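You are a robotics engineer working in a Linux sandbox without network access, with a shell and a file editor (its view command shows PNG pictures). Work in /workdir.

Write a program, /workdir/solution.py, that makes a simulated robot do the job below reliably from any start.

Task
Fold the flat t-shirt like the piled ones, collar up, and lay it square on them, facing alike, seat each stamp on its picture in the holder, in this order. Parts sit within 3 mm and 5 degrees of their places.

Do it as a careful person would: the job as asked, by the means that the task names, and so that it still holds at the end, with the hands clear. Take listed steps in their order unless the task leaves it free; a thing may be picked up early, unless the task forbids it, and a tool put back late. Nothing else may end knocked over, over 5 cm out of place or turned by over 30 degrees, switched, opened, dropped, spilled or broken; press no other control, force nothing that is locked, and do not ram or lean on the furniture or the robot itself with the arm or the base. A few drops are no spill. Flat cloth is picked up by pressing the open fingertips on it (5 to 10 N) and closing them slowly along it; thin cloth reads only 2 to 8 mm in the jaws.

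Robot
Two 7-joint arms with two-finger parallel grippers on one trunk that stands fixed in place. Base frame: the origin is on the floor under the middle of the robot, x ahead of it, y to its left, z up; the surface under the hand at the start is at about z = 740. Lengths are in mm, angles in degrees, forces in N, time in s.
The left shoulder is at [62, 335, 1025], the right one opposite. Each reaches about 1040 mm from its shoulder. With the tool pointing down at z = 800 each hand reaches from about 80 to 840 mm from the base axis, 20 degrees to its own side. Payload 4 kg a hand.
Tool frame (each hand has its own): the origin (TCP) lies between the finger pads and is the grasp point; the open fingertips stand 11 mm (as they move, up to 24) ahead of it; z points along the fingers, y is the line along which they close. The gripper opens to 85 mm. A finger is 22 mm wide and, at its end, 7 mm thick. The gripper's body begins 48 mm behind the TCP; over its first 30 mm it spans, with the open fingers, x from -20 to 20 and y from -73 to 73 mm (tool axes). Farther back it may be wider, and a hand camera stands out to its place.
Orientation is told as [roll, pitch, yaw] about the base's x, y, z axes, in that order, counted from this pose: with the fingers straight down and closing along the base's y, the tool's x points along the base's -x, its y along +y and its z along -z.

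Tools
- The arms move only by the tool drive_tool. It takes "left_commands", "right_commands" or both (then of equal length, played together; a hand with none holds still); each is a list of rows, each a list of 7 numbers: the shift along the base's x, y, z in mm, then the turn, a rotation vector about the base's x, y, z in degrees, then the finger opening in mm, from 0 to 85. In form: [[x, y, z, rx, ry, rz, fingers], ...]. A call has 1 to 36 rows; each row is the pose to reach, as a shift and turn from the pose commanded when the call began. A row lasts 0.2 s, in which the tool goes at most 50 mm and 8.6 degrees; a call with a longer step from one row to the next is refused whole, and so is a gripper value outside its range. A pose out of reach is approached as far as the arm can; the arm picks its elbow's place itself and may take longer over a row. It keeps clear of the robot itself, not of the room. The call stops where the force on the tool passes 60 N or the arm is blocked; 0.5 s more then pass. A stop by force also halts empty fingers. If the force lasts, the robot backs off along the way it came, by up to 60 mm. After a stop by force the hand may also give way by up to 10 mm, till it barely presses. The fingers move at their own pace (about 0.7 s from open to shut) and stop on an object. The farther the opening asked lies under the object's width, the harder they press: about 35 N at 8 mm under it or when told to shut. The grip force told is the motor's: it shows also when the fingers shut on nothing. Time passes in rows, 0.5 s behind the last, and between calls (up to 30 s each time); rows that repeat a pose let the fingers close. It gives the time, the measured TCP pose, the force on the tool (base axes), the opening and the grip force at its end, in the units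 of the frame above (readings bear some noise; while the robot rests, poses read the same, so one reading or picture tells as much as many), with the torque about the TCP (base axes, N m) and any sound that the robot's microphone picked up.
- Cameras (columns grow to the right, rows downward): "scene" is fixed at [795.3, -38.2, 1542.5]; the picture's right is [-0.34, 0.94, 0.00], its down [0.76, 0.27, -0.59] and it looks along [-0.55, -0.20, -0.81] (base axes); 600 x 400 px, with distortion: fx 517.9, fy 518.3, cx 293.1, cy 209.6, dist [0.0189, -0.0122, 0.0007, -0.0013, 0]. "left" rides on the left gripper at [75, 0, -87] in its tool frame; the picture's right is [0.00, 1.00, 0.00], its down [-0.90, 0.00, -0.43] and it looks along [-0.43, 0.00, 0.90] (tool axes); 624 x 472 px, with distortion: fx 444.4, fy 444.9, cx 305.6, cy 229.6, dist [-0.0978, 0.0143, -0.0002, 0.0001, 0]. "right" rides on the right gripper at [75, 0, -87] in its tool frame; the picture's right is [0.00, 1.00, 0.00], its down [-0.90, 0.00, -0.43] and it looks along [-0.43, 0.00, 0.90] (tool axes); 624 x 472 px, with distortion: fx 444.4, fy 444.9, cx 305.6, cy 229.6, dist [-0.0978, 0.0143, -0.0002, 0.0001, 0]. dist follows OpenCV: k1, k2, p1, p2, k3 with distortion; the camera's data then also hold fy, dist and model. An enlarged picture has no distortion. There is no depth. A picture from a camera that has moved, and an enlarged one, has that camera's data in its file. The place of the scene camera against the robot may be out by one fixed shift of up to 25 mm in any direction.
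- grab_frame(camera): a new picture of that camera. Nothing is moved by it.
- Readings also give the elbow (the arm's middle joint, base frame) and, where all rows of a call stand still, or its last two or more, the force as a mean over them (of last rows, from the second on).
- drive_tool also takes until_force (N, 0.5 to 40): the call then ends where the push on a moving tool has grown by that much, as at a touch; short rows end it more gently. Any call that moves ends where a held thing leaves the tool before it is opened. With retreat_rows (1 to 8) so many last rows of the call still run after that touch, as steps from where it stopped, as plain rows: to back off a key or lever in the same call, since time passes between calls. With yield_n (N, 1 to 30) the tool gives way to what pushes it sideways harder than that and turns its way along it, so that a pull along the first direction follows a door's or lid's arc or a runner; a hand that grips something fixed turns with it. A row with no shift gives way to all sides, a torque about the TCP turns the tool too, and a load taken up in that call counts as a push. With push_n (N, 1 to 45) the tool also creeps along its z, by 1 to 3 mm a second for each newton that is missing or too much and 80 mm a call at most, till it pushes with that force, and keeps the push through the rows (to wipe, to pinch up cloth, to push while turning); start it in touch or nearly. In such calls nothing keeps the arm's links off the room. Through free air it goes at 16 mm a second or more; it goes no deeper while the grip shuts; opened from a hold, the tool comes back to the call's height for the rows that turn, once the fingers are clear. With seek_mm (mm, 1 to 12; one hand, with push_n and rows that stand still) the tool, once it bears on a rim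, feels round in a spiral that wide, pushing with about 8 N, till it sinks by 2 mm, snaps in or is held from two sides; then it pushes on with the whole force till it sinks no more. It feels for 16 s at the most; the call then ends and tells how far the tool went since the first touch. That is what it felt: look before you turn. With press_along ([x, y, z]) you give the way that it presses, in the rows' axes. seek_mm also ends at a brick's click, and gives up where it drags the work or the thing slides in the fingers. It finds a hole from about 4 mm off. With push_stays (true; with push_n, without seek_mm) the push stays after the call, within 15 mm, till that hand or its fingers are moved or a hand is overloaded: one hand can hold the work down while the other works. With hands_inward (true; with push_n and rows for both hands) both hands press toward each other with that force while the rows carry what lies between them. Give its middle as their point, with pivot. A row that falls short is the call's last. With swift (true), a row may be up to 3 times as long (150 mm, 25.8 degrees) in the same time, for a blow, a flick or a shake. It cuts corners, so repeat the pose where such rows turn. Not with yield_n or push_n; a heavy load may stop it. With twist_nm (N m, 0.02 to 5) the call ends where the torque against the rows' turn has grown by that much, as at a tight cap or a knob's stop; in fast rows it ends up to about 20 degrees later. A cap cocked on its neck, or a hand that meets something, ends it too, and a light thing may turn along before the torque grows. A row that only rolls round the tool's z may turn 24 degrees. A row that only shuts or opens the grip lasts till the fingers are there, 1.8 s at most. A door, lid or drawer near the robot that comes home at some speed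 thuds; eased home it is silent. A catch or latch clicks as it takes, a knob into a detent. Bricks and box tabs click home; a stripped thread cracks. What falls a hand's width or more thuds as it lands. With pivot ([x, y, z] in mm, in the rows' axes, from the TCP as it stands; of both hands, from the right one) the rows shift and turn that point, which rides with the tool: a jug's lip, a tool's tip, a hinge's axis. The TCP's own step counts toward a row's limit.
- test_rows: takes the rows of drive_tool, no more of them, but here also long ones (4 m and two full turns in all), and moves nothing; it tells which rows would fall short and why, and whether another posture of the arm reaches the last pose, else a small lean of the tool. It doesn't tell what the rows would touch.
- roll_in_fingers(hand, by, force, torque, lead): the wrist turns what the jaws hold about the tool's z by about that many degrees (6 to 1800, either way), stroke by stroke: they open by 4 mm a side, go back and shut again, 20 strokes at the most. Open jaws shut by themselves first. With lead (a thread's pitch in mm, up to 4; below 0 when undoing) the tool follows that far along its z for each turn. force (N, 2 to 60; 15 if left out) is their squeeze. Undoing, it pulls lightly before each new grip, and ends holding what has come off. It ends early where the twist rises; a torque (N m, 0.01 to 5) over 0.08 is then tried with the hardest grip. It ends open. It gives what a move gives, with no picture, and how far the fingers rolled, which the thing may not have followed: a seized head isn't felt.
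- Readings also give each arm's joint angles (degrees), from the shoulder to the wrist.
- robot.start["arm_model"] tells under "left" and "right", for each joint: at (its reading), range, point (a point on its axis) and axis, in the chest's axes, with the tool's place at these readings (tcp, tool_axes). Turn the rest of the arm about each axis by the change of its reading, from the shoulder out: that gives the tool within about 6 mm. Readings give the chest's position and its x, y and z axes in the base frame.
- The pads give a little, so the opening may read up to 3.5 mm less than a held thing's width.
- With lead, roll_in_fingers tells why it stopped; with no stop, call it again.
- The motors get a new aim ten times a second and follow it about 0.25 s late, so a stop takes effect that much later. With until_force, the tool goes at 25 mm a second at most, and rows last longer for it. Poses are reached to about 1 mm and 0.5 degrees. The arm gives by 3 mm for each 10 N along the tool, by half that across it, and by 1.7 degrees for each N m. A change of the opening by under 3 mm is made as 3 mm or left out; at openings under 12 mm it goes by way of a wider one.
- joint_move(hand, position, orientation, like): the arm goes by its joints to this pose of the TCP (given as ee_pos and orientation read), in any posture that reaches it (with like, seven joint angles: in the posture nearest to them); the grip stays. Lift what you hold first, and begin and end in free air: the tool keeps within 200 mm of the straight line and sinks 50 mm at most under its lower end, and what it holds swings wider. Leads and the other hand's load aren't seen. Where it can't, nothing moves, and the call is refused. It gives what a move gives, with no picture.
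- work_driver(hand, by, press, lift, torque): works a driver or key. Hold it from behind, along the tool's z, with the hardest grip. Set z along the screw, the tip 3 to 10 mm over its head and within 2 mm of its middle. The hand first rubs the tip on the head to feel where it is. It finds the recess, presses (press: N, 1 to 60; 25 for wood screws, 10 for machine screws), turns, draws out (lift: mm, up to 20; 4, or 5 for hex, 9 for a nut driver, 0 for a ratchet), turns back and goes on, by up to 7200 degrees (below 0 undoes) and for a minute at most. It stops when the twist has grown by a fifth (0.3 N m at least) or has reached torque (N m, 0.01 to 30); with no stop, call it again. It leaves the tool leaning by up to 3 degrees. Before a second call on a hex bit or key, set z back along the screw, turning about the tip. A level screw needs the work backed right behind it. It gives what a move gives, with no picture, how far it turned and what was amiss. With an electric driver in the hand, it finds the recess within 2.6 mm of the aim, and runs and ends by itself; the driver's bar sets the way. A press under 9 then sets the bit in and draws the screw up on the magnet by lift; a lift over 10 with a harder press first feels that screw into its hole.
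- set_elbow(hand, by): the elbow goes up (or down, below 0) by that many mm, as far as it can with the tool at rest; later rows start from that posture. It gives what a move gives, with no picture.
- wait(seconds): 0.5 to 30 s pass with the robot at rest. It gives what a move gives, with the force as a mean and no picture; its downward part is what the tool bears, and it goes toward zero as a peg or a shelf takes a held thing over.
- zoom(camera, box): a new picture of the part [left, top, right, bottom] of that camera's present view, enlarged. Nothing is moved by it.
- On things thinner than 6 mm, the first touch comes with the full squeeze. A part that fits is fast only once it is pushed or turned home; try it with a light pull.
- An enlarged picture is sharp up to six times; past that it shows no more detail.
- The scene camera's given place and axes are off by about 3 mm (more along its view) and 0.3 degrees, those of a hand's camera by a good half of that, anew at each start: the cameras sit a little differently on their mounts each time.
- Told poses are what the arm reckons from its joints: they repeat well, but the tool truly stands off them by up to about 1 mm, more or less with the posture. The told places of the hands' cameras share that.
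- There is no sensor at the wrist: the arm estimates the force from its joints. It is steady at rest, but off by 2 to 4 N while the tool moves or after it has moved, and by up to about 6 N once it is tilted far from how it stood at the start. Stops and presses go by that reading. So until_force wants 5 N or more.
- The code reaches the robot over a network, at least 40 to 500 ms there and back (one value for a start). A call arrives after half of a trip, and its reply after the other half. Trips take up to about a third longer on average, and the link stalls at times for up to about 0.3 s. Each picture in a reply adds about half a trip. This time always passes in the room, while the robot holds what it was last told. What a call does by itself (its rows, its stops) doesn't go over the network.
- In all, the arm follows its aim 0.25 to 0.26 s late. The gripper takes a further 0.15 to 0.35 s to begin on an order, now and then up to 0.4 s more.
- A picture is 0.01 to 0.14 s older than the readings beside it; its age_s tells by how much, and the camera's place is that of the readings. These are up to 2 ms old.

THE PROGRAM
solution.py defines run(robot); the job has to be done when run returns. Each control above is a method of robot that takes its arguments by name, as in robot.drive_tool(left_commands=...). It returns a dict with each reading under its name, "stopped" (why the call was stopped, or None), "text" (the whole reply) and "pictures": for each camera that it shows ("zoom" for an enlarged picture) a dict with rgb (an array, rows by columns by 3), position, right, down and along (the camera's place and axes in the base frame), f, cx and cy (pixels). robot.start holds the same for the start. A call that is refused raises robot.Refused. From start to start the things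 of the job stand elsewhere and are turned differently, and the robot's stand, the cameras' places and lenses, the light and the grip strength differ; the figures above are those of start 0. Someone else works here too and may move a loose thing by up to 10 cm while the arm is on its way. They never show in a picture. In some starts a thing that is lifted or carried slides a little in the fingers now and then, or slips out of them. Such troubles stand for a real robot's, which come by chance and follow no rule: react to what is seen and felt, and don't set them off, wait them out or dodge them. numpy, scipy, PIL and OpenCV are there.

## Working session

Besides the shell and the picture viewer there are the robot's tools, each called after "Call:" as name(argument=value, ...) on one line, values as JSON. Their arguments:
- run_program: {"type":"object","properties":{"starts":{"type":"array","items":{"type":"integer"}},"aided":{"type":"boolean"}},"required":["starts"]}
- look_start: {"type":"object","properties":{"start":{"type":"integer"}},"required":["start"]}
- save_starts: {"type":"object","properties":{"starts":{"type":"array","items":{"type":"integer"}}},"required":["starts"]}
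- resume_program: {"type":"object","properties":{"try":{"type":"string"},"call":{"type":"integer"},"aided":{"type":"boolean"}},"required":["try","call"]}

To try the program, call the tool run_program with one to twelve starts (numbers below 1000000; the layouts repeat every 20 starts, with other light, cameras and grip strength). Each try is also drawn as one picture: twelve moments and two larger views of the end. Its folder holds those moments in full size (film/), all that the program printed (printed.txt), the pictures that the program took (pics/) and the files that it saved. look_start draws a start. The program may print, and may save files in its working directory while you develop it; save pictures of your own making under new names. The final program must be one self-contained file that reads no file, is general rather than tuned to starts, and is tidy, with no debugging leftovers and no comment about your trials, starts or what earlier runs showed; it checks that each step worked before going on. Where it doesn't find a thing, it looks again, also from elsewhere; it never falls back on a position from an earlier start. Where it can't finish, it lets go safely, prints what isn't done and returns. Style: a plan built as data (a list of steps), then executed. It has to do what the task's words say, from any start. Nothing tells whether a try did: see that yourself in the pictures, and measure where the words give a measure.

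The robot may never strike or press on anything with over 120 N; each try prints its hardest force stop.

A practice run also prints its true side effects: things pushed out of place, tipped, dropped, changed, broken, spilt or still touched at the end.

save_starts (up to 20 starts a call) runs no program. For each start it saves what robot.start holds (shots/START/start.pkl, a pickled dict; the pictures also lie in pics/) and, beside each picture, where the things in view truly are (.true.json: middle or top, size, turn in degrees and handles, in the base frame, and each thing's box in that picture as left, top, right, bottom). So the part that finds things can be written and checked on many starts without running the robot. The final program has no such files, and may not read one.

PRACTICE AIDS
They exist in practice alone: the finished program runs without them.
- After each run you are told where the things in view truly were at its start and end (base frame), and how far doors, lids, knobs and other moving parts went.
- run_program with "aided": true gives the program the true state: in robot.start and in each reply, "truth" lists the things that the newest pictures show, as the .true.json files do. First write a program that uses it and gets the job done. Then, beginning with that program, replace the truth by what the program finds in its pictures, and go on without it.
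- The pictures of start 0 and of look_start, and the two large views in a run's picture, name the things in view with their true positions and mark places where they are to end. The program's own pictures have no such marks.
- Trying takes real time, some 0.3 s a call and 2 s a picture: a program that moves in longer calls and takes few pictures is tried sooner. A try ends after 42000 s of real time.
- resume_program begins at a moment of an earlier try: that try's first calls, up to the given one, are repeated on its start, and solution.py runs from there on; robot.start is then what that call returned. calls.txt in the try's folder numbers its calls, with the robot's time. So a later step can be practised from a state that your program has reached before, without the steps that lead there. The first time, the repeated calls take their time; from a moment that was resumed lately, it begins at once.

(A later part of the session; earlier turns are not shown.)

```bash
cd /workdir; ls; ls runs | tail -15; wc -l src/*.py; cat build.sh
```

```text
__pycache__
build.sh
dev
pics
runs
shots
solution.py
src
start0
018_start6
018_start7
018_start9
019_start10
019_start12
019_start14
019_start17
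019_start18
019_start3
019_start32
019_start34
019_start37
019_start57
019_start6
019_start77
  255 src/a_base.py
  223 src/b_cloth.py
  458 src/c_stamps.py
   23 src/z_plan.py
  959 total
#!/bin/sh
cd /workdir; cat src/*.py > solution.py; for f in "$@"; do cat dev/$f >> solution.py; done; python3 -m py_compile solution.py
```

```bash
cd /workdir; cat src/a_base.py
```

```text
"""Fold a t-shirt onto its pile, then seat three stamps in their holder.

Lengths are in mm and angles in degrees, in the robot's base frame.
"""
import math
from collections import namedtuple

import cv2
import numpy as np
from scipy import ndimage, optimize
from scipy.spatial.transform import Rotation

HANDS = ("left", "right")
TABLE = 740.0        # height of the table top
FINGERTIP = 24.0     # the shut fingertips stand this far ahead of the TCP
CAMERA_MOUNT = np.array([75.0, 0.0, -87.0])
CAMERA_TILT = 25.0   # with this lean of the tool its camera looks straight down
DOWN = np.diag([-1.0, 1.0, -1.0])


class Trouble(Exception):
    """A step cannot be finished."""


# ---------------------------------------------------------------- geometry

Pose = namedtuple("Pose", "place axes opening")


def heading(angle):
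    return np.array([math.cos(math.radians(angle)), math.sin(math.radians(angle))])


def bearing(vector):
    return math.degrees(math.atan2(vector[1], vector[0]))


def wrapped(angle, period=360.0):
    return (angle + period / 2) % period - period / 2


def leaning(lean):
    """The rotation that swings downward fingers toward the level vector `lean`, by its length."""
    return Rotation.from_rotvec([lean[1], -lean[0], 0.0], degrees=True).as_matrix()


def tool_axes(yaw, lean=(0.0, 0.0)):
    return leaning(lean) @ Rotation.from_euler("z", yaw, degrees=True).as_matrix() @ DOWN


def attitude(axes):
    """Yaw and lean of tool axes."""
    level = axes[:2, 2]
    lean = level / max(np.linalg.norm(level), 1e-9) * math.degrees(math.acos(np.clip(-axes[2, 2], -1, 1)))
    return np.array([bearing(-(leaning(lean).T @ axes)[:2, 0]), *lean])


def tips_at(point, axes, opening):
    """The pose that has the lowest corner of the fingertips at the height of `point`."""
    corner = np.array([0.0, 0.0, 11.0 * abs(axes[2, 0])])
    return Pose(np.asarray(point, float) + corner - FINGERTIP * axes[:, 2], axes, opening)


def camera_on(spot, eye, height):
    """The pose that has a hand's camera at `height` over the spot `eye`, looking at `spot`, picture top ahead."""
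    aim = np.degrees(np.arctan2(np.subtract(spot, eye), height))
    axes = tool_axes(180, [CAMERA_TILT + aim[0], aim[1]])
    return Pose(np.array([*eye, TABLE + height]) - axes @ CAMERA_MOUNT, axes, 85.0)


class Frame:
    """Level axes: `along` points at the angle, `across` to the left of it."""

    def __init__(self, origin, angle):
        self.origin, self.angle = np.array(origin, float), angle
        self.along, self.across = heading(angle), heading(angle + 90)

    def spot(self, along, across):
        return self.origin + np.multiply.outer(along, self.along) + np.multiply.outer(across, self.across)

    def point(self, along, across, height):
        return np.array([*self.spot(along, across), TABLE + height])

    def local(self, spots):
        return (np.asarray(spots)[..., :2] - self.origin) @ np.array([self.along, self.across]).T


# ---------------------------------------------------------------- the arms

class Arms:
    """Moves the hands through poses and keeps the latest readings."""

    def __init__(self, robot):
        self.robot, self.readings = robot, robot.start
        self.asked = {hand: 85.0 for hand in HANDS}

    def pose(self, hand):
        turn = Rotation.from_euler("xyz", self.readings[hand + "_orientation"], degrees=True)
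        return Pose(np.array(self.readings[hand + "_ee_pos"], float), turn.as_matrix() @ DOWN, self.asked[hand])

    def tips(self, hand):
        pose = self.pose(hand)
        return pose.place + FINGERTIP * pose.axes[:, 2]

    def opening(self, hand):
        return self.readings[hand + "_opening"]

    def picture(self, camera):
        reply = self.robot.grab_frame(camera=camera)
        self.readings = {**self.readings, **reply}
        return reply["pictures"][camera]

    def zoom(self, picture, camera, points):
        """An enlarged picture of the part of `picture` that holds the points."""
        pixels = project(picture, points).reshape(-1, 2)
        corners = np.clip([pixels.min(0), pixels.max(0)], 0, picture["rgb"].shape[1::-1])
        return self.robot.zoom(camera=camera, box=corners.round().astype(int).ravel().tolist())["pictures"]["zoom"]

    def drive(self, rows, **options):
        """Plays one call of poses for each hand in `rows`; tells why it stopped, or None."""
        commands = {}
        for hand, poses in rows.items():
            start = self.pose(hand)
            commands[hand + "_commands"] = [
                [*(pose.place - start.place).tolist(),
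                 *Rotation.from_matrix(pose.axes @ start.axes.T).as_rotvec(degrees=True).tolist(),
                 float(pose.opening)] for pose in poses]
            self.asked[hand] = poses[-1].opening
        self.readings = self.robot.drive_tool(**commands, **options)
        return self.readings["stopped"]

    def rows_through(self, ways, pace):
        hands = [hand for hand in HANDS if any(hand in way for way in ways)]
        last = {hand: self.pose(hand) for hand in hands}
        rows = {hand: [] for hand in hands}
        for way in ways:
            goal = {**last, **way}
            shifts = {hand: goal[hand].place - last[hand].place for hand in hands}
            turns = {hand: wrapped(attitude(goal[hand].axes) - attitude(last[hand].axes)) for hand in hands}
            count = max(1, *(math.ceil(np.linalg.norm(shift) / pace) for shift in shifts.values()),
                        *(math.ceil(np.linalg.norm(turn) / 7.0) for turn in turns.values()))
            for hand in hands:
                for share in np.arange(1, count + 1) / count:
                    yaw, *lean = attitude(last[hand].axes) + share * turns[hand]
                    rows[hand].append(Pose(last[hand].place + share * shifts[hand], tool_axes(yaw, lean),
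                                           goal[hand].opening))
            last = goal
        return rows

    def move(self, *ways, pace=40.0, **options):
        """Goes through the ways, each a dict from hand to pose, at `pace` mm a row; tells why it stopped, or None."""
        rows = self.rows_through(ways, pace)
        count = len(next(iter(rows.values())))
        for first in range(0, count, 36):
            part = {hand: poses[first:first + 36] for hand, poses in rows.items()}
            stopped = self.drive(part, **options)
            if stopped:
                return stopped
            if any(self.miss(hand, poses[-1]) > 12 for hand, poses in part.items()):
                return "a hand fell short of its aim"
        return None

    def miss(self, hand, pose):
        return np.linalg.norm(self.pose(hand).place - pose.place)

    def go(self, *ways, pace=40.0):
        """A move that has to arrive."""
        stopped = self.move(*ways, pace=pace)
        if stopped:
            raise Trouble("a move ended early: " + stopped)

    def shifted(self, hand, shift, opening=None):
        pose = self.pose(hand)
        return Pose(pose.place + shift, pose.axes, pose.opening if opening is None else opening)

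    def set_fingers(self, hands, openings, **options):
        """Takes the fingers through the openings while the hands stand still."""
        return self.drive({hand: [self.shifted(hand, 0.0, opening) for opening in openings] for hand in hands},
                          **options)


# ---------------------------------------------------------------- pictures

def project(picture, points):
    """Columns and rows at which points show in a picture; far outside it for points out of view."""
    offset = np.asarray(points, float) - picture["position"]
    depth = np.maximum(offset @ picture["along"], 1e-6)
    x, y = offset @ picture["right"] / depth, offset @ picture["down"] / depth
    k1, k2, p1, p2, k3 = picture.get("dist", np.zeros(5))
    r2 = x * x + y * y
    gain = 1 + r2 * (k1 + r2 * (k2 + r2 * k3))
    column = picture["f"] * (x * gain + 2 * p1 * x * y + p2 * (r2 + 2 * x * x)) + picture["cx"]
    row = picture.get("fy", picture["f"]) * (y * gain + p1 * (r2 + 2 * y * y) + 2 * p2 * x * y) + picture["cy"]
    return np.where((r2 < 1.5)[..., None], np.stack([column, row], -1), -1e4)


def back_project(picture, pixels, height):
    """The spots, at a height over the table, that pixels show."""
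    lens = np.array([[picture["f"], 0, picture["cx"]], [0, picture.get("fy", picture["f"]), picture["cy"]], [0, 0, 1]])
    flat = cv2.undistortPoints(np.array(pixels, float).reshape(-1, 1, 2), lens,
                               np.array(picture.get("dist", np.zeros(5)), float)).reshape(-1, 2)
    rays = flat[:, :1] * picture["right"] + flat[:, 1:] * picture["down"] + picture["along"]
    return (picture["position"] + rays * (TABLE + height - picture["position"][2]) / rays[:, 2:])[:, :2]


def sample(picture, layer, points):
    """Values of a picture-sized layer at an array of points; zero out of view."""
    return ndimage.map_coordinates(layer, np.moveaxis(project(picture, points), -1, 0)[::-1], order=1)


Colours = namedtuple("Colours", "yellow warm bright hidden")


def colours(picture, blur=1.0):
    """How much yellower and warmer than the table each pixel is, and which ones the open black fingers hide."""
    red, green, blue = (cv2.GaussianBlur(picture["rgb"].astype(np.float32), (0, 0), blur) + 4).transpose(2, 0, 1)
    yellow, warm = (2 * green - red - blue) / green, (red - blue) / green
    bright = np.maximum(np.maximum(red, green), blue)
    lit = bright > 0.3 * np.percentile(bright, 90)
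    table = lit & (yellow < 0.22) & (np.abs(warm - 0.1) < 0.4)
    if table.sum() > 500:
        yellow, warm = yellow - np.median(yellow[table]), warm - np.median(warm[table])
    rows, columns = np.indices(lit.shape) / np.reshape(lit.shape, (2, 1, 1))
    fingers = (rows > 0.58) & (np.abs(columns - 0.5) > 0.22)
    labels, _ = ndimage.label(ndimage.binary_opening(fingers & ~lit & (np.abs(warm) < 0.35), iterations=3))
    hidden = np.isin(labels, labels[-1][labels[-1] > 0])
    return Colours(yellow, warm, bright, hidden)


Blob = namedtuple("Blob", "rim area middle whole")


def blobs(picture, mask, hidden, height, least_area):
    """The patches of a mask as seen at a height over the table, largest first."""
    unseen = ndimage.binary_dilation(np.pad(hidden[1:-1, 1:-1], 1, constant_values=True), iterations=4)
    found = []
    for contour in cv2.findContours(mask.astype(np.uint8), cv2.RETR_EXTERNAL, cv2.CHAIN_APPROX_NONE)[0]:
        if len(contour) < 30:
            continue
        rim = back_project(picture, contour, height)
        moments = cv2.moments(rim.astype(np.float32))
        if moments["m00"] > least_area:
            middle = np.array([moments["m10"], moments["m01"]]) / moments["m00"]
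            found.append(Blob(rim, moments["m00"], middle, not unseen[contour[:, 0, 1], contour[:, 0, 0]].any()))
    return sorted(found, key=lambda blob: -blob.area)


def edge_angle(rim, reach=8):
    """The angle, within 45 degrees of the x axis, that most of a rim runs along or across."""
    chords = np.roll(rim, -reach, 0) - np.roll(rim, reach, 0)
    angles = np.degrees(np.arctan2(chords[:, 1], chords[:, 0]))
    trials = np.arange(-45, 45, 0.25)
    votes = np.exp(-(wrapped(angles[:, None] - trials, 90) / 5) ** 2).sum(0)
    return float(trials[votes.argmax()])
```

```bash
cd /workdir; cat src/b_cloth.py src/z_plan.py
```

```text
# ---------------------------------------------------------------- seeing cloth

PILE_TOP = 40.0      # height of the pile over the table
PILE_RIM = 32.0      # height at which its outline shows


class Outline:
    """A shirt from above, flat or folded, in a frame at the middle of its near edge that points to the collar."""

    def __init__(self, blob):
        self.area, self.middle = blob.area, blob.middle
        self.trace(blob.rim, Frame(blob.middle, edge_angle(blob.rim)))
        body = np.arange(0.12 * self.length, min(0.8 * self.length, 225))
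        centres = (self.edge(1, body) + self.edge(-1, body)) / 2
        slope, offset = np.polyfit(body, centres, 1)
        near = np.median(self.near(offset + np.arange(-60, 60)))
        self.trace(blob.rim, Frame(self.frame.spot(near, offset + slope * near),
                                   self.frame.angle + math.degrees(math.atan(slope))))
        self.find_collar()

    def trace(self, rim, frame):
        local = frame.local(rim)
        if not hasattr(self, "frame"):
            frame = Frame(frame.spot(local[:, 0].min(), 0.0), frame.angle)
            local = frame.local(rim)
        self.frame, self.rim, self.length = frame, local, local[:, 0].max()

    def extreme(self, axis, sign, places):
        """The rim's outermost coordinate along an axis, at places on the other axis."""
        near = np.abs(self.rim[:, 1 - axis] - np.asarray(places, float)[..., None]) < 1.6
        values = np.where(near, sign * self.rim[:, axis], -np.inf).max(-1)
        return sign * np.where(np.isfinite(values), values, 0.0)

    def edge(self, side, along):
        return self.extreme(1, side, along)

    def near(self, across):
        return self.extreme(0, -1, across)

    def far(self, across):
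        return self.extreme(0, 1, across)

    def width(self, first, last):
        along = np.arange(first, last)
        return float(np.median(self.edge(1, along) - self.edge(-1, along)))

    def find_collar(self):
        """The collar is a notch between two peaks in the far edge."""
        across = np.arange(-160, 161)
        far = ndimage.gaussian_filter1d(self.far(across), 1.5)
        middles = np.arange(70, len(across) - 70)
        peaks = np.max([far[middles - half] + far[middles + half] for half in range(46, 62)], 0) / 2
        best = middles[peaks.argmax()]
        self.collar, self.notch = float(across[best]), float(peaks.max() - far[best])

    def __str__(self):
        return "%.0f x %.0f mm at %.0f, %.0f, turned %.1f degrees" % (
            self.length, np.ptp(self.rim[:, 1]), *self.frame.spot(self.length / 2, 0.0), self.frame.angle)


def cloth_mask(seen):
    return ndimage.binary_opening((seen.yellow > 0.16) & (seen.warm > 0.3) & ~seen.hidden, iterations=2)


def cloth_blobs(picture, height):
    seen = colours(picture)
    return blobs(picture, cloth_mask(seen), seen.hidden, height, 6000)


def overlook(hand, spot):
    """A hand's pose for a view of the table round a spot, clear of the trunk, the wall and the other hand."""
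    if hand == "left":
        eye = np.clip(spot, [400, 0], [680, 320])
        return camera_on(eye, eye, 570)
    eye = np.clip(np.add(spot, [100, 0]), [470, -320], [720, 0])
    return camera_on(np.clip(np.subtract(spot, [15, 0]), eye - [150, 110], eye + [0, 110]), eye, 430)


def find_cloth(arms, hand, spots, height, fits):
    """Looks at the spots in turn, and again at any cloth that the picture cuts, till a whole one fits."""
    for spot in spots:
        for _ in range(3):
            arms.move({hand: overlook(hand, spot)})
            found = sorted(cloth_blobs(arms.picture(hand), height), key=lambda blob: np.linalg.norm(blob.middle - spot))
            for blob in found:
                if blob.whole and fits(blob):
                    return Outline(blob)
            cut = [blob for blob in found if not blob.whole and np.linalg.norm(blob.middle - spot) < 250]
            if not cut:
                break
            spot = cut[0].middle - [25, 0]
    return None


def look_at_shirt(job):
    spots = [(520, 100), (620, 120), (440, 220)]
    if job.shirt:
        spots.insert(0, job.shirt.frame.spot(0.45 * job.shirt.length, 0.0))
    job.shirt = find_cloth(job.arms, "left", spots, 5.0,
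                           lambda blob: blob.area > 45000 and np.ptp(blob.rim[:, 0]) > 300)
    if job.shirt is None:
        raise Trouble("the shirt is not to be seen lying open")
    return job.shirt


def find_pile(job, height):
    spots = [(400, -310), (560, -310), (400, -150)]
    if job.pile:
        spots.insert(0, job.pile.middle)
    pile = find_cloth(job.arms, "right", spots, height,
                      lambda blob: blob.area > 25000 and np.ptp(blob.rim, axis=0).max() < 340)
    if pile is None:
        raise Trouble("the pile is not to be seen")
    return pile


def take_posture(arms):
    """Brings the hands away from the wall, then turns the cameras outward and the elbows to the room."""
    arms.go({hand: Pose(PARK[hand], arms.pose(hand).axes, 85.0) for hand in HANDS})
    for hand in HANDS:
        arms.readings = arms.robot.joint_move(hand=hand, position=PARK[hand].tolist(), orientation=[0, 0, 180],
                                              like=POSTURE[hand])


def survey(job):
    """Turns both cameras to the table, well clear of the wall, and finds the pile and the shirt."""
    arms = job.arms
    take_posture(arms)
    job.pile = find_pile(job, PILE_RIM)
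    shirt = look_at_shirt(job)
    job.body_width = shirt.width(30, 200)
    print("pile:", job.pile)
    print("shirt:", shirt)


# ---------------------------------------------------------------- handling cloth

POSTURE = {"left": [12, 18, -8, 85, 0, 78, -20], "right": [48, 18, 46, 91, -10, 78, 0]}
PARK = {"left": np.array([480.0, 200.0, 1080.0]), "right": np.array([450.0, -260.0, 1060.0])}
PINCH_LEAN = {"left": 23.0, "right": 5.0}   # of the hands side by side, so that they keep clear of each other
LAY_LEAN = {"left": 29.0, "right": 5.0}
TUNE = {}
TUCK_UP = [(15, 70), (55, 130), (115, 172), (175, 180)]
TUCK_DOWN = [(150, 150), (60, 62), (30, 35)]


def holds_cloth(arms):
    return all(arms.opening(hand) > 1.5 for hand in HANDS)


def pinch(arms, spots, axes, opening):
    """Presses the open fingertips on the cloth at the spots and closes them along it."""
    def over(height):
        return {hand: tips_at([*spots[hand], TABLE + height], axes[hand], opening) for hand in HANDS}
    arms.go(over(90), over(35))
    arms.go(over(5), pace=10)
    arms.set_fingers(HANDS, [opening, *np.linspace(opening, 0, round(opening / 13) + 1)], push_n=7)
    return holds_cloth(arms)


def tuck_side(job, side, hem_spread, shoulder_spread):
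    """Lifts the shirt by a fold line till the side hangs, and lays it down again with the side beneath."""
    arms, shirt = job.arms, job.shirt
    half = job.pile.width(40, 170) / 2 - 3
    hem_across = np.median(shirt.edge(side, np.arange(15, 60))) - side * (job.body_width / 2 - half + hem_spread)
    shoulder_across = shirt.collar + side * (half - shoulder_spread)
    spots = {"right": shirt.frame.spot(shirt.near(hem_across) + 18, hem_across),
             "left": shirt.frame.spot(shirt.far(shoulder_across + side * 15) - 22, shoulder_across)}
    line = Frame(spots["right"], bearing(spots["left"] - spots["right"]))
    axes = {"right": tool_axes(180 + line.angle), "left": tool_axes(180 + line.angle, 22 * line.along)}
    if not pinch(arms, spots, axes, 42):
        raise Trouble("the pinch missed")
    held = {hand: line.local(arms.tips(hand))[0] for hand in HANDS}
    held["left"] += 2

    def at(inward, height, opening=0.0):
        return {hand: tips_at(line.point(held[hand], -side * inward, height), axes[hand], opening) for hand in HANDS}
    arms.go(*(at(*way) for way in TUCK_UP), pace=28)
    arms.go(*(at(*way) for way in TUCK_DOWN), pace=25)
    arms.go(at(-2, 10), pace=15)
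    arms.set_fingers(HANDS, [20])
    arms.go(at(-6, 40, 20), pace=15)
    arms.go(at(-6, 200, 20))
    arms.go({"right": overlook("right", job.pile.middle)})
    print("shirt:", look_at_shirt(job))


def fold_onto_pile(job):
    """Lifts the strip by its middle line, so that it hangs in half, and lays it on the pile, collar end first."""
    arms, strip = job.arms, job.shirt
    job.pile = find_pile(job, PILE_RIM)
    fold = (strip.length - 10) / 2
    near_fold = np.arange(fold - 20, fold + 20)
    edges = {"left": np.median(strip.edge(1, near_fold)), "right": np.median(strip.edge(-1, near_fold))}
    source = Frame(strip.frame.spot(fold, (edges["left"] + edges["right"]) / 2), strip.frame.angle)
    target = Frame(job.pile.frame.spot(job.pile.length / 2 - 116, 2.0), job.pile.frame.angle)
    half = max((edges["left"] - edges["right"]) / 2 - 20, 67)

    def axes(frame, hand, pitch, roll):
        lean = PINCH_LEAN[hand] + roll * (LAY_LEAN[hand] - PINCH_LEAN[hand])
        return leaning(pitch * frame.along) @ tool_axes(270 + frame.angle, -lean * frame.across)
    spots = {"left": source.spot(0.0, half + TUNE["off"]), "right": source.spot(0.0, -half + TUNE["off"])}
    arms.go({"left": Pose(source.point(0, 170, 300), axes(source, "left", 0, 0), 60),
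             "right": Pose(source.point(-60, -200, 300), axes(source, "right", 0, 0), 60)})
    if not pinch(arms, spots, {hand: axes(source, hand, 0, 0) for hand in HANDS}, TUNE["open"]):
        raise Trouble("the pinch missed")
    held = {hand: source.local(arms.tips(hand))[1] for hand in HANDS}

    def at(frame, along, height, pitch, roll, opening=0.0):
        return {hand: tips_at(frame.point(along, held[hand], height), axes(frame, hand, pitch, roll), opening)
                for hand in HANDS}
    arms.go(at(source, 0, 130, 10, 0.5), at(source, 0, 270, 20, 1), pace=25)
    arms.go(at(target, 260, 270, 28, 1), pace=35)
    arms.go(at(target, 260, PILE_TOP + 202, 28, 1), at(target, 197, PILE_TOP + 148, 18, 1),
            at(target, 118, PILE_TOP + 82, 2, 1), pace=20)
    arms.go(at(target, 36, PILE_TOP + 22, -16, 1), pace=18)
    arms.set_fingers(HANDS, [26])
    arms.go(at(target, 29, PILE_TOP + 60, -16, 1, 26), pace=15)
    arms.go(at(target, 80, PILE_TOP + 190, -8, 1, 26))
    arms.go({hand: Pose(PARK[hand], tool_axes(250), 85.0) for hand in HANDS})
    print("top:", find_pile(job, PILE_TOP + 8))


class Job:
    def __init__(self, robot):
        self.arms = Arms(robot)
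        self.shirt = self.pile = self.body_width = None


PLAN = [
    ("find the shirt and the pile", survey, ()),
    ("fold the left side under", tuck_side, (1, 12, 15)),
    ("fold the right side under", tuck_side, (-1, 4, 5)),
    ("fold the shirt in half onto the pile", fold_onto_pile, ()),
]


def run(robot):
    job = Job(robot)
    for name, step, arguments in PLAN:
        try:
            step(job, *arguments)
        except Trouble as trouble:
            print("not done:", name, trouble)
            return
```

```bash
cd /workdir; cat src/c_stamps.py
```

```text
# ---------------------------------------------------------------- seeing stamps

STAMP_SIDE, STAMP_TOP = 45.0, 19.0   # side of a stamp's pictured top, and its height over the table
LABEL_SIDE, LABEL_TOP = 40.0, 7.5    # the same for the picture on a pocket's floor
SEATED_TOP = LABEL_TOP + STAMP_TOP
HOLDER_TOP, HOLDER_WIDTH, POCKET_PITCH = 15.0, 68.0, 62.0
PATCH = np.stack(np.meshgrid(*[np.linspace(-0.41, 0.41, 75)] * 2, indexing="ij"), -1)
FIT_RANGE = np.array([8.0, 8.0, 45.0, 15.0, 30.0, 30.0])
TILT_COST = 0.015
SURE = 0.8                           # a drawing is recognised from this correlation on


class Face(namedtuple("Face", "x y height angle pitch roll", defaults=[0.0, 0.0])):
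    """Where a square picture lies: its middle, the way its top points, and its tilts."""

    @property
    def spot(self):
        return np.array([self.x, self.y])

    @property
    def place(self):
        return np.array([self.x, self.y, TABLE + self.height])

    @property
    def axes(self):
        return Rotation.from_euler("ZYX", self[3:], degrees=True).as_matrix()

    @property
    def tilt(self):
        return math.hypot(self.pitch, self.roll)

    def points(self, offsets):
        return self.place + np.asarray(offsets) @ self.axes[:, :2].T

    def seen_at(self, height, picture):
        """The level face at a known height on the same line of sight."""
        x, y = back_project(picture, project(picture, self.place), height)[0]
        return Face(x, y, height, self.angle)


def ink(picture, place):
    """How much darker than its ground each pixel is, for fine lines as far off as `place`."""
    scale = picture["f"] / max((place - picture["position"]) @ picture["along"], 80.0)
    grey = cv2.GaussianBlur(picture["rgb"][..., :2].mean(-1).astype(np.float32), (0, 0), 0.6) + 4
    brush = cv2.getStructuringElement(cv2.MORPH_ELLIPSE, (2 * round(2.5 * scale) + 1,) * 2)
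    return cv2.GaussianBlur(1 - grey / cv2.morphologyEx(grey, cv2.MORPH_CLOSE, brush), (0, 0), 0.7 * scale)


def standard(values):
    values = values - values.mean()
    return (values / max(np.linalg.norm(values), 1e-9)).ravel()


def search(picture, layer, drawing, side, near, reach, turn):
    """The face, within about `reach` and `turn` of the face `near`, that looks most like a drawing."""
    size = 37
    pitch = np.ptp(PATCH) * side / (size - 1)
    template = cv2.resize(drawing, (size, size), interpolation=cv2.INTER_AREA)
    half = round(reach / pitch) + size
    steps = np.arange(-half, half + 1) * pitch
    field = sample(picture, layer, near.points(np.stack(np.meshgrid(steps, steps, indexing="ij"), -1)))
    field += np.random.default_rng(0).normal(0, 0.1 * template.std(), field.shape).astype(np.float32)
    found = []
    for angle in np.arange(-turn, turn + 1, 6.0):
        turned = cv2.warpAffine(field, cv2.getRotationMatrix2D((half, half), -angle, 1), field.shape,
                                borderMode=cv2.BORDER_REFLECT)
        _, score, _, (column, row) = cv2.minMaxLoc(cv2.matchTemplate(turned, template, cv2.TM_CCOEFF_NORMED))
        face = near._replace(angle=near.angle + angle)
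        x, y, _ = face.points((np.array([row, column]) + size // 2 - half) * pitch)
        found.append((score, face._replace(x=x, y=y)))
    return max(found)[1]


def locate(picture, drawing, side, near, reach, turn, blind=False):
    """Finds a drawing on a square of the given side, apart from the `blind` pixels; None if it is not there."""
    layer = np.where(blind, 0, ink(picture, near.place))
    rough = search(picture, layer, drawing, side, near, reach, turn)
    u, v = PATCH[..., 0], PATCH[..., 1]
    shadings = [np.ones_like(drawing)] + [drawing * shade for shade in (1, u, v, u * u, u * v, v * v)]
    basis = np.linalg.qr(np.stack([shading.ravel() for shading in shadings], 1))[0]

    def face(figures):
        """The figures shift the face across the line of sight and along it, turn it and tilt it."""
        x, y, nearer, *turns = (figures - 1) * FIT_RANGE
        place = rough.place + [x, y, 0]
        sight = picture["position"] - place
        return Face(*(place + sight / sight[2] * nearer - [0, 0, TABLE]), *np.add(rough[3:], turns))

    def misfit(figures):
        """What the drawing, however it is shaded, leaves unexplained; a tilt has to earn its place."""
        seen = standard(sample(picture, layer, face(figures).points(PATCH * side)))
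        return np.concatenate([seen - basis @ (basis.T @ seen), TILT_COST * (figures[4:] - 1) * FIT_RANGE[4:]])
    fit = optimize.least_squares(misfit, np.ones(6), diff_step=5e-3, bounds=(0, 2), max_nfev=30)
    SCORES.append(round(float(1 - fit.cost), 2))
    return face(fit.x) if 1 - fit.cost > SURE else None

SCORES = []


def blue_mask(picture):
    red, _, blue = (cv2.GaussianBlur(picture["rgb"].astype(np.float32), (0, 0), 0.8) + 4).transpose(2, 0, 1)
    return ndimage.binary_opening(blue > 1.55 * red, iterations=1)


class Pocket:
    """A pocket of the holder, with the drawing on its floor and where its stamp was last seen."""

    def __init__(self, label, drawing):
        self.label, self.drawing, self.stamp, self.filled = label, drawing, None, False


def find_holder(job):
    """The holder's frame, which points across it and away from the robot, with the picture that shows it."""
    arms = job.arms
    spots = [job.pile.frame.spot(job.pile.length + 90, 0.0), (600, -300), (760, -300), (620, -80), (380, -120)]
    for spot in spots:
        for _ in range(3):
            eye = np.clip(np.add(spot, [15, 25]), [480, -360], [800, 0])
            arms.move({"right": camera_on(eye - [60, 25], eye, 280)})
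            picture = arms.picture("right")
            found = blobs(picture, blue_mask(picture), colours(picture).hidden, HOLDER_TOP, 1500)
            if not found:
                break
            spot = found[0].middle
            if found[0].whole and np.linalg.norm(spot - eye) < 60:
                _, sides, angle = cv2.minAreaRect(found[0].rim.astype(np.float32))
                if abs(min(sides) - HOLDER_WIDTH) < 12:
                    return Frame(spot, wrapped(angle + 90 * (sides[0] > sides[1]), 180)), picture
    raise Trouble("the holder is not to be seen")


def read_holder(job):
    """Takes the drawing on the floor of each pocket from an enlarged picture."""
    for _ in range(3):
        frame, picture = find_holder(job)
        picture = job.arms.zoom(picture, "right", [frame.point(along, across, HOLDER_TOP)
                                                   for along in (-45, 45) for across in (-108, 108)])
        blue = blue_mask(picture)
        holes = ndimage.binary_opening(ndimage.binary_fill_holes(blue) & ~blue, iterations=5)
        spots = sorted((blob.middle for blob in blobs(picture, holes, np.zeros_like(blue), LABEL_TOP, 900)),
                       key=lambda spot: frame.local(spot)[1])
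        if len(spots) == 3:
            scale = np.linalg.norm(spots[2] - spots[0]) / (2 * POCKET_PITCH)
            labels = [Face(*spot, LABEL_TOP, bearing(spots[2] - spots[0]) - 90) for spot in spots]
            layer = ink(picture, labels[1].place)
            job.pockets = [Pocket(label, sample(picture, layer, label.points(PATCH * LABEL_SIDE * scale)))
                           for label in labels]
            return
    raise Trouble("the holder's pictures cannot be read")


def follow_holder(job):
    frame, _ = find_holder(job)
    for index, pocket in enumerate(job.pockets):
        pocket.label = Face(*frame.spot(0.0, (index - 1) * POCKET_PITCH), LABEL_TOP, frame.angle)
        if pocket.filled:
            pocket.stamp = pocket.label._replace(height=SEATED_TOP)


def find_stamps(job):
    """Looks over the table till it has seen every stamp that is not seated yet."""
    arms = job.arms
    missing = [pocket for pocket in job.pockets if not pocket.filled]
    beside = job.pile.frame.spot(job.pile.length / 2 + 20, 185.0)
    for shift in ((0, 0), (200, 0), (200, -130), (-80, 30), (0, 170), (220, 170)):
        eye = np.clip(beside + shift + [60, 0], [440, -320], [800, 20])
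        arms.move({"right": camera_on(eye - [80, 0], eye, 380)})
        picture = arms.picture("right")
        middle, cloth = Face(*(eye - [80, 0]), STAMP_TOP, 0.0), cloth_pixels(picture)
        for pocket in list(missing):
            face = locate(picture, pocket.drawing, STAMP_SIDE, middle, 260, 180, cloth | label_pixels(picture, pocket))
            if face:
                pocket.stamp = face.seen_at(STAMP_TOP, picture)
                missing.remove(pocket)
        if not missing:
            return
    raise Trouble("a stamp is not to be seen")


def label_pixels(picture, pocket):
    """The pixels of a pocket's own picture, which must not be taken for its stamp."""
    pixels = np.zeros(picture["rgb"].shape[:2], np.uint8)
    corners = pocket.label.points(np.array([(1, 1), (1, -1), (-1, -1), (-1, 1)]) * LABEL_SIDE / 2)
    outline = project(picture, corners)
    if outline.min() > -1000:
        cv2.fillConvexPoly(pixels, outline.round().astype(np.int32), 1)
    seen = colours(picture)
    return (pixels > 0) & (pixels.any() and np.median(seen.warm[pixels > 0]) < 0.08)


def cloth_pixels(picture):
    return ndimage.binary_opening(ndimage.binary_closing(cloth_mask(colours(picture)), iterations=3), iterations=8)


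# ---------------------------------------------------------------- handling stamps

STAMP_OPENING = 57.0   # of the fingers round a stamp
STAMP_GRIP = 36.0      # opening asked to hold one
STAMP_REACH = 22.0     # at a stamp's width the fingertips stand this far ahead of the TCP
GRIP_DEPTH = 12.0      # they reach this far down its sides
LOOK_RISE = 55.0       # height of the fingertips over a face that is measured
CARRY_RISE = 36.0      # height of a carried stamp's foot over the table
SHOULDER = np.array([62.0, -335.0])
WRIST = 310.0          # the wrist lies this far behind the TCP
WRIST_ROOM = 280.0     # nearer to the shoulder than this, it makes the elbow swing out to the wall
MOST_TURN = 34.0       # the wrist follows a stamp that is turned this far to the left


def over_face(face, rise, opening=STAMP_OPENING):
    """The right hand's pose with its fingertips `rise` over a face, closing from its top to its bottom."""
    axes = face.axes @ tool_axes(270)
    return {"right": Pose(face.place + [0, 0, rise] - STAMP_REACH * axes[:, 2], axes, opening)}


def room(job, spots, height=0.0, but=None):
    """The least distance from the spots to the pile, the holder and the stamps, as far as they stand over `height`."""
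    pile, label = job.pile, job.pockets[1].label
    boxes = [(Frame(pile.middle, pile.frame.angle), (pile.length, pile.width(40, 170)), 2 * PILE_TOP),
             (Frame(label.spot, label.angle), (HOLDER_WIDTH, HOLDER_WIDTH + 2 * POCKET_PITCH), HOLDER_TOP)]
    boxes += [(Frame(pocket.stamp.spot, pocket.stamp.angle), (STAMP_SIDE, STAMP_SIDE), pocket.stamp.height)
              for pocket in job.pockets if pocket is not but]
    return min((np.linalg.norm(np.maximum(np.abs(frame.local(spots)) - np.divide(sides, 2), 0), axis=-1).min()
                for frame, sides, top in boxes if top > height), default=np.inf)


def finger_room(job, pocket, grasp):
    fingers = grasp.points([(side * (STAMP_OPENING / 2 + 4), edge) for side in (-1, 1) for edge in (-11, 0, 11)])
    return room(job, fingers, grasp.height - GRIP_DEPTH + 3, pocket)


def best_grasp(job, pocket):
    """The stamp's face, turned by quarters and rolled about the closing line as the arm and the fingers need it."""
    stamp = pocket.stamp
    angle = (stamp.angle - MOST_TURN) % 90 + MOST_TURN - 90

    def cost(grasp):
        pose = over_face(grasp, 0)["right"]
        wrist = np.linalg.norm((pose.place - WRIST * pose.axes[:, 2])[:2] - SHOULDER)
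        left_over = min(abs(wrapped(stamp.angle - grasp.angle + end)) for end in (0, -90))
        return (30 * max(7 - finger_room(job, pocket, grasp), 0) + 3 * max(WRIST_ROOM - wrist, 0)
                + abs(grasp.roll) + left_over / 3 + abs(grasp.angle - angle) / 9)
    return min((Face(*stamp[:3], angle + turn, 0.0, roll) for turn in (0, -90) for roll in range(-24, 25, 6)), key=cost)


def hover(arms, face):
    """Comes to the place from which faces are measured, on a way above all that lies on the table."""
    pose, goal = arms.pose("right"), over_face(face, LOOK_RISE)["right"]
    if np.linalg.norm(pose.place[:2] - face.spot) > 70 or abs(wrapped(attitude(pose.axes)[0] - 270 - face.angle)) > 30:
        level = max(TABLE + 150, goal.place[2])
        arms.go({"right": Pose(np.array([*pose.place[:2], max(level, pose.place[2])]), pose.axes, STAMP_OPENING)},
                {"right": goal._replace(place=np.array([*goal.place[:2], level]))}, {"right": goal})
    else:
        arms.go({"right": goal}, pace=25)


def measure(arms, drawing, side, face, view, height):
    """A face measured from over the face `view`, or None; it is set level at `height` if it shows about so.

    Stamps and pockets are all measured from the same place of the camera, so that its errors cancel.
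    """
    hover(arms, view)
    picture = arms.picture("right")
    seen = locate(picture, drawing, side, face, 20, 24, cloth_pixels(picture))
    LOG("measure", seen and np.round(seen, 1), SCORES[-1])
    if seen and seen.tilt < 3.5 and abs(seen.height - height) < 9:
        return seen.seen_at(height, picture)
    return seen


def agrees(face, other, distance, angle):
    return np.linalg.norm(face.place - other.place) < distance and abs(wrapped(face.angle - other.angle)) < angle


def measure_pocket(job, pocket):
    for _ in range(5):
        before = pocket.label
        label = measure(job.arms, pocket.drawing, LABEL_SIDE, before, before, LABEL_TOP)
        if label is None or label.height != LABEL_TOP:
            follow_holder(job)
            continue
        pocket.label = label
        if agrees(label, before, 6, 5):
            return
    raise Trouble("the pocket's picture is not to be seen")


def measure_stamp(job, pocket):
    for _ in range(6):
        before = pocket.stamp
        height = STAMP_TOP if room(job, before.spot, but=pocket) > 0 else SEATED_TOP
        stamp = measure(job.arms, pocket.drawing, STAMP_SIDE, before, best_grasp(job, pocket), height)
        if stamp is None:
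            find_stamps(job)
            continue
        pocket.stamp = stamp
        if agrees(stamp, before, 6, 5):
            return
    raise Trouble("the stamp is not to be seen from close by")


def is_seated(pocket):
    """Whether the stamp lies level on its pocket's floor, in its place and turned like the picture there."""
    return pocket.stamp.tilt == 0 and agrees(pocket.stamp, pocket.label._replace(height=SEATED_TOP), 4.0, 4.5)


def is_handy(job, pocket):
    """Whether the stamp lies flat on the table so that the upright hand can take it as it has to be seated."""
    grasp = best_grasp(job, pocket)
    return (pocket.stamp.height == STAMP_TOP and grasp.roll == 0 and abs(wrapped(grasp.angle - pocket.stamp.angle)) < 1
            and abs(pocket.stamp.angle) < 60)


def holds_stamp(arms):
    return arms.asked["right"] == STAMP_GRIP and abs(arms.opening("right") - STAMP_SIDE) < 4


def grip_stamp(arms, grasp):
    arms.go(over_face(grasp, 18), pace=20)
    if arms.move(over_face(grasp, -GRIP_DEPTH), pace=10, until_force=8):
        arms.go({"right": arms.shifted("right", [0, 0, 3])})
        if arms.tips("right")[2] > grasp.place[2] - 4:
            raise Trouble("the fingers met something beside the stamp")
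    arms.set_fingers(["right"], [STAMP_GRIP])
    if not holds_stamp(arms):
        raise Trouble("the fingers missed the stamp")


def set_down(job, pocket, grasp):
    """Sets a stamp that is still held on a free spot, turned toward its pocket's way, and raises the open hand."""
    arms = job.arms
    if holds_stamp(arms):
        tips, angle = arms.tips("right"), pocket.stamp.angle - grasp.angle
        spots = [job.pile.middle + [ahead, aside] for ahead in range(-40, 241, 20) for aside in range(180, 361, 20)]
        spot = min((spot for spot in spots if spot[0] > 380 and room(job, spot, but=pocket) > 55),
                   key=lambda spot: np.linalg.norm(spot - tips[:2]))
        goal = Face(*spot, STAMP_TOP, min((0, -90), key=lambda end: abs(wrapped(angle + end))), 0.0, grasp.roll)
        way = np.linspace(tips[:2], spot, 30)
        foot = next(foot for foot in range(20, 200, 5) if room(job, way, foot - 12, pocket) > 34)
        level = max(goal.place[2] + foot - GRIP_DEPTH, tips[2] + 15)
        if not arms.move({"right": arms.shifted("right", [0, 0, level - tips[2]])},
                         over_face(goal, level - goal.place[2], STAMP_GRIP), pace=25):
            arms.move(over_face(goal, -GRIP_DEPTH - 3, STAMP_GRIP), pace=5, until_force=8)
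            pocket.stamp = Face(*spot, STAMP_TOP, wrapped(angle + goal.angle))
    arms.set_fingers(["right"], [STAMP_OPENING])
    arms.move({"right": arms.shifted("right", [0, 0, 45])}, pace=20)


def rigid(place, axes):
    return np.vstack([np.column_stack([axes, place]), [0, 0, 0, 1]])


class Hold:
    """How a stamp sits in the right hand's fingers."""

    def __init__(self, arms, drawing, stamp):
        """Takes the first view of it, while it still stands on the table and the fingers have centred it."""
        self.arms, self.slid, self.first = arms, 0.0, arms.picture("right")
        seen = locate(self.first, drawing, STAMP_SIDE, stamp, 8, 6)
        if seen is None:
            raise Trouble("another thing is in the fingers")
        closing = heading(stamp.angle)
        self.top = Face(*(stamp.spot + (seen.spot - stamp.spot) @ closing * closing), STAMP_TOP, stamp.angle)
        self.in_tool = np.linalg.inv(self.tool()) @ rigid(self.top.place, self.top.axes)

    def tool(self):
        return rigid(*self.arms.pose("right")[:2])

    def views(self, picture, slides):
        """What a picture shows at the stamp's top, had it slid down by these lengths."""
        layer = ink({**self.first, "rgb": picture["rgb"]}, self.top.place)
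        points = self.top.points(PATCH * STAMP_SIDE)
        return np.array([standard(sample(self.first, layer, points - [0, 0, slide])) for slide in slides])

    def look(self):
        """Measures how far the stamp has slid down between the fingers, and gives the picture."""
        picture = self.arms.picture("right")
        slides = np.arange(-2, GRIP_DEPTH, 0.2)
        scores = self.views(picture, slides) @ self.views(self.first, [0.0])[0]
        LOG("hold %.1f %.2f" % (slides[scores.argmax()], scores.max()))
        if scores.max() < 0.7 or not holds_stamp(self.arms):
            raise Trouble("the stamp has slipped")
        self.slid = slides[scores.argmax()]
        return picture

    def putting(self, face, foot):
        """The hand's pose that holds the stamp level over a face, with its foot at a height over the table."""
        goal = rigid(face._replace(height=foot + STAMP_TOP + self.slid).place, face.axes) @ np.linalg.inv(self.in_tool)
        return {"right": Pose(goal[:3, 3], goal[:3, :3], STAMP_GRIP)}

    def foot(self):
        return (self.tool() @ self.in_tool)[2, 3] - self.slid - STAMP_TOP - TABLE


def holder_in_place(picture, label):
    """Whether the rim beside a pocket, which a held stamp leaves in view, is where it was measured."""
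    blue = blue_mask(picture).astype(np.float32)
    rim = label._replace(height=HOLDER_TOP)
    inside = sample(picture, blue, rim.points([(along, 29) for along in (-30, -15, 0, 15, 30)]))
    outside = sample(picture, blue, rim.points([(-39, 29), (39, 29)]))
    return inside.min() > 0.5 > outside.max()


def carry_stamp(job, pocket, hold):
    """Carries the stamp low, and round the pile, to just over its pocket."""
    arms, stamp, label, pile = job.arms, pocket.stamp, pocket.label, job.pile.frame
    along, across = pile.local(stamp.spot)
    ways = [stamp]
    if along < job.pile.length + 50:
        across = max(across, job.pile.width(40, 170) / 2 + 65)
        ways += [Face(*pile.spot(along, across), 0.0, (stamp.angle + label.angle) / 2),
                 Face(*pile.spot(pile.local(label.spot)[0], across), 0.0, label.angle)]
    arms.go(*(hold.putting(way, CARRY_RISE) for way in (*ways, label)), pace=25)
    for foot in (HOLDER_TOP + 12, HOLDER_TOP + 4):
        picture = hold.look()
        arms.go(hold.putting(label, foot), pace=10)
    if not holder_in_place(picture, label):
        raise Trouble("the holder has moved")


def insert_stamp(job, pocket, hold):
    arms = job.arms
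    stop = arms.move(hold.putting(pocket.label, LABEL_TOP - 3), pace=3, until_force=8)
    LOG("insert", round(hold.foot(), 1), (stop or "")[:60])
    if hold.foot() > LABEL_TOP + 2.5:
        arms.set_fingers(["right"], [STAMP_GRIP] * 3, push_n=10, seek_mm=4)
        LOG("seek", round(hold.foot(), 1), arms.readings["text"][:300])
    if hold.foot() > HOLDER_TOP - 3:
        raise Trouble("the stamp does not go into its pocket")
    arms.go({"right": arms.shifted("right", [0, 0, 2 if stop else 4])})
    arms.set_fingers(["right"], [STAMP_OPENING])
    pocket.stamp = pocket.label._replace(height=SEATED_TOP)


def seat_stamp(job, index):
    """Takes a stamp to its pocket, or first to a better spot, and looks anew each time till it is seen to sit there."""
    pocket = job.pockets[index]
    for _ in range(10):
        measure_stamp(job, pocket)
        pocket.filled = is_seated(pocket)
        if pocket.filled:
            return
        if is_handy(job, pocket):
            measure_pocket(job, pocket)
            measure_stamp(job, pocket)
        grasp = best_grasp(job, pocket)
        LOG("grasp", np.round(grasp), is_handy(job, pocket))
        try:
            grip_stamp(job.arms, grasp)
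            if is_handy(job, pocket):
                hold = Hold(job.arms, pocket.drawing, pocket.stamp)
                carry_stamp(job, pocket, hold)
                insert_stamp(job, pocket, hold)
        except Trouble as trouble:
            print("trying again:", trouble)
        set_down(job, pocket, grasp)
    raise Trouble("the stamp could not be seated")
```

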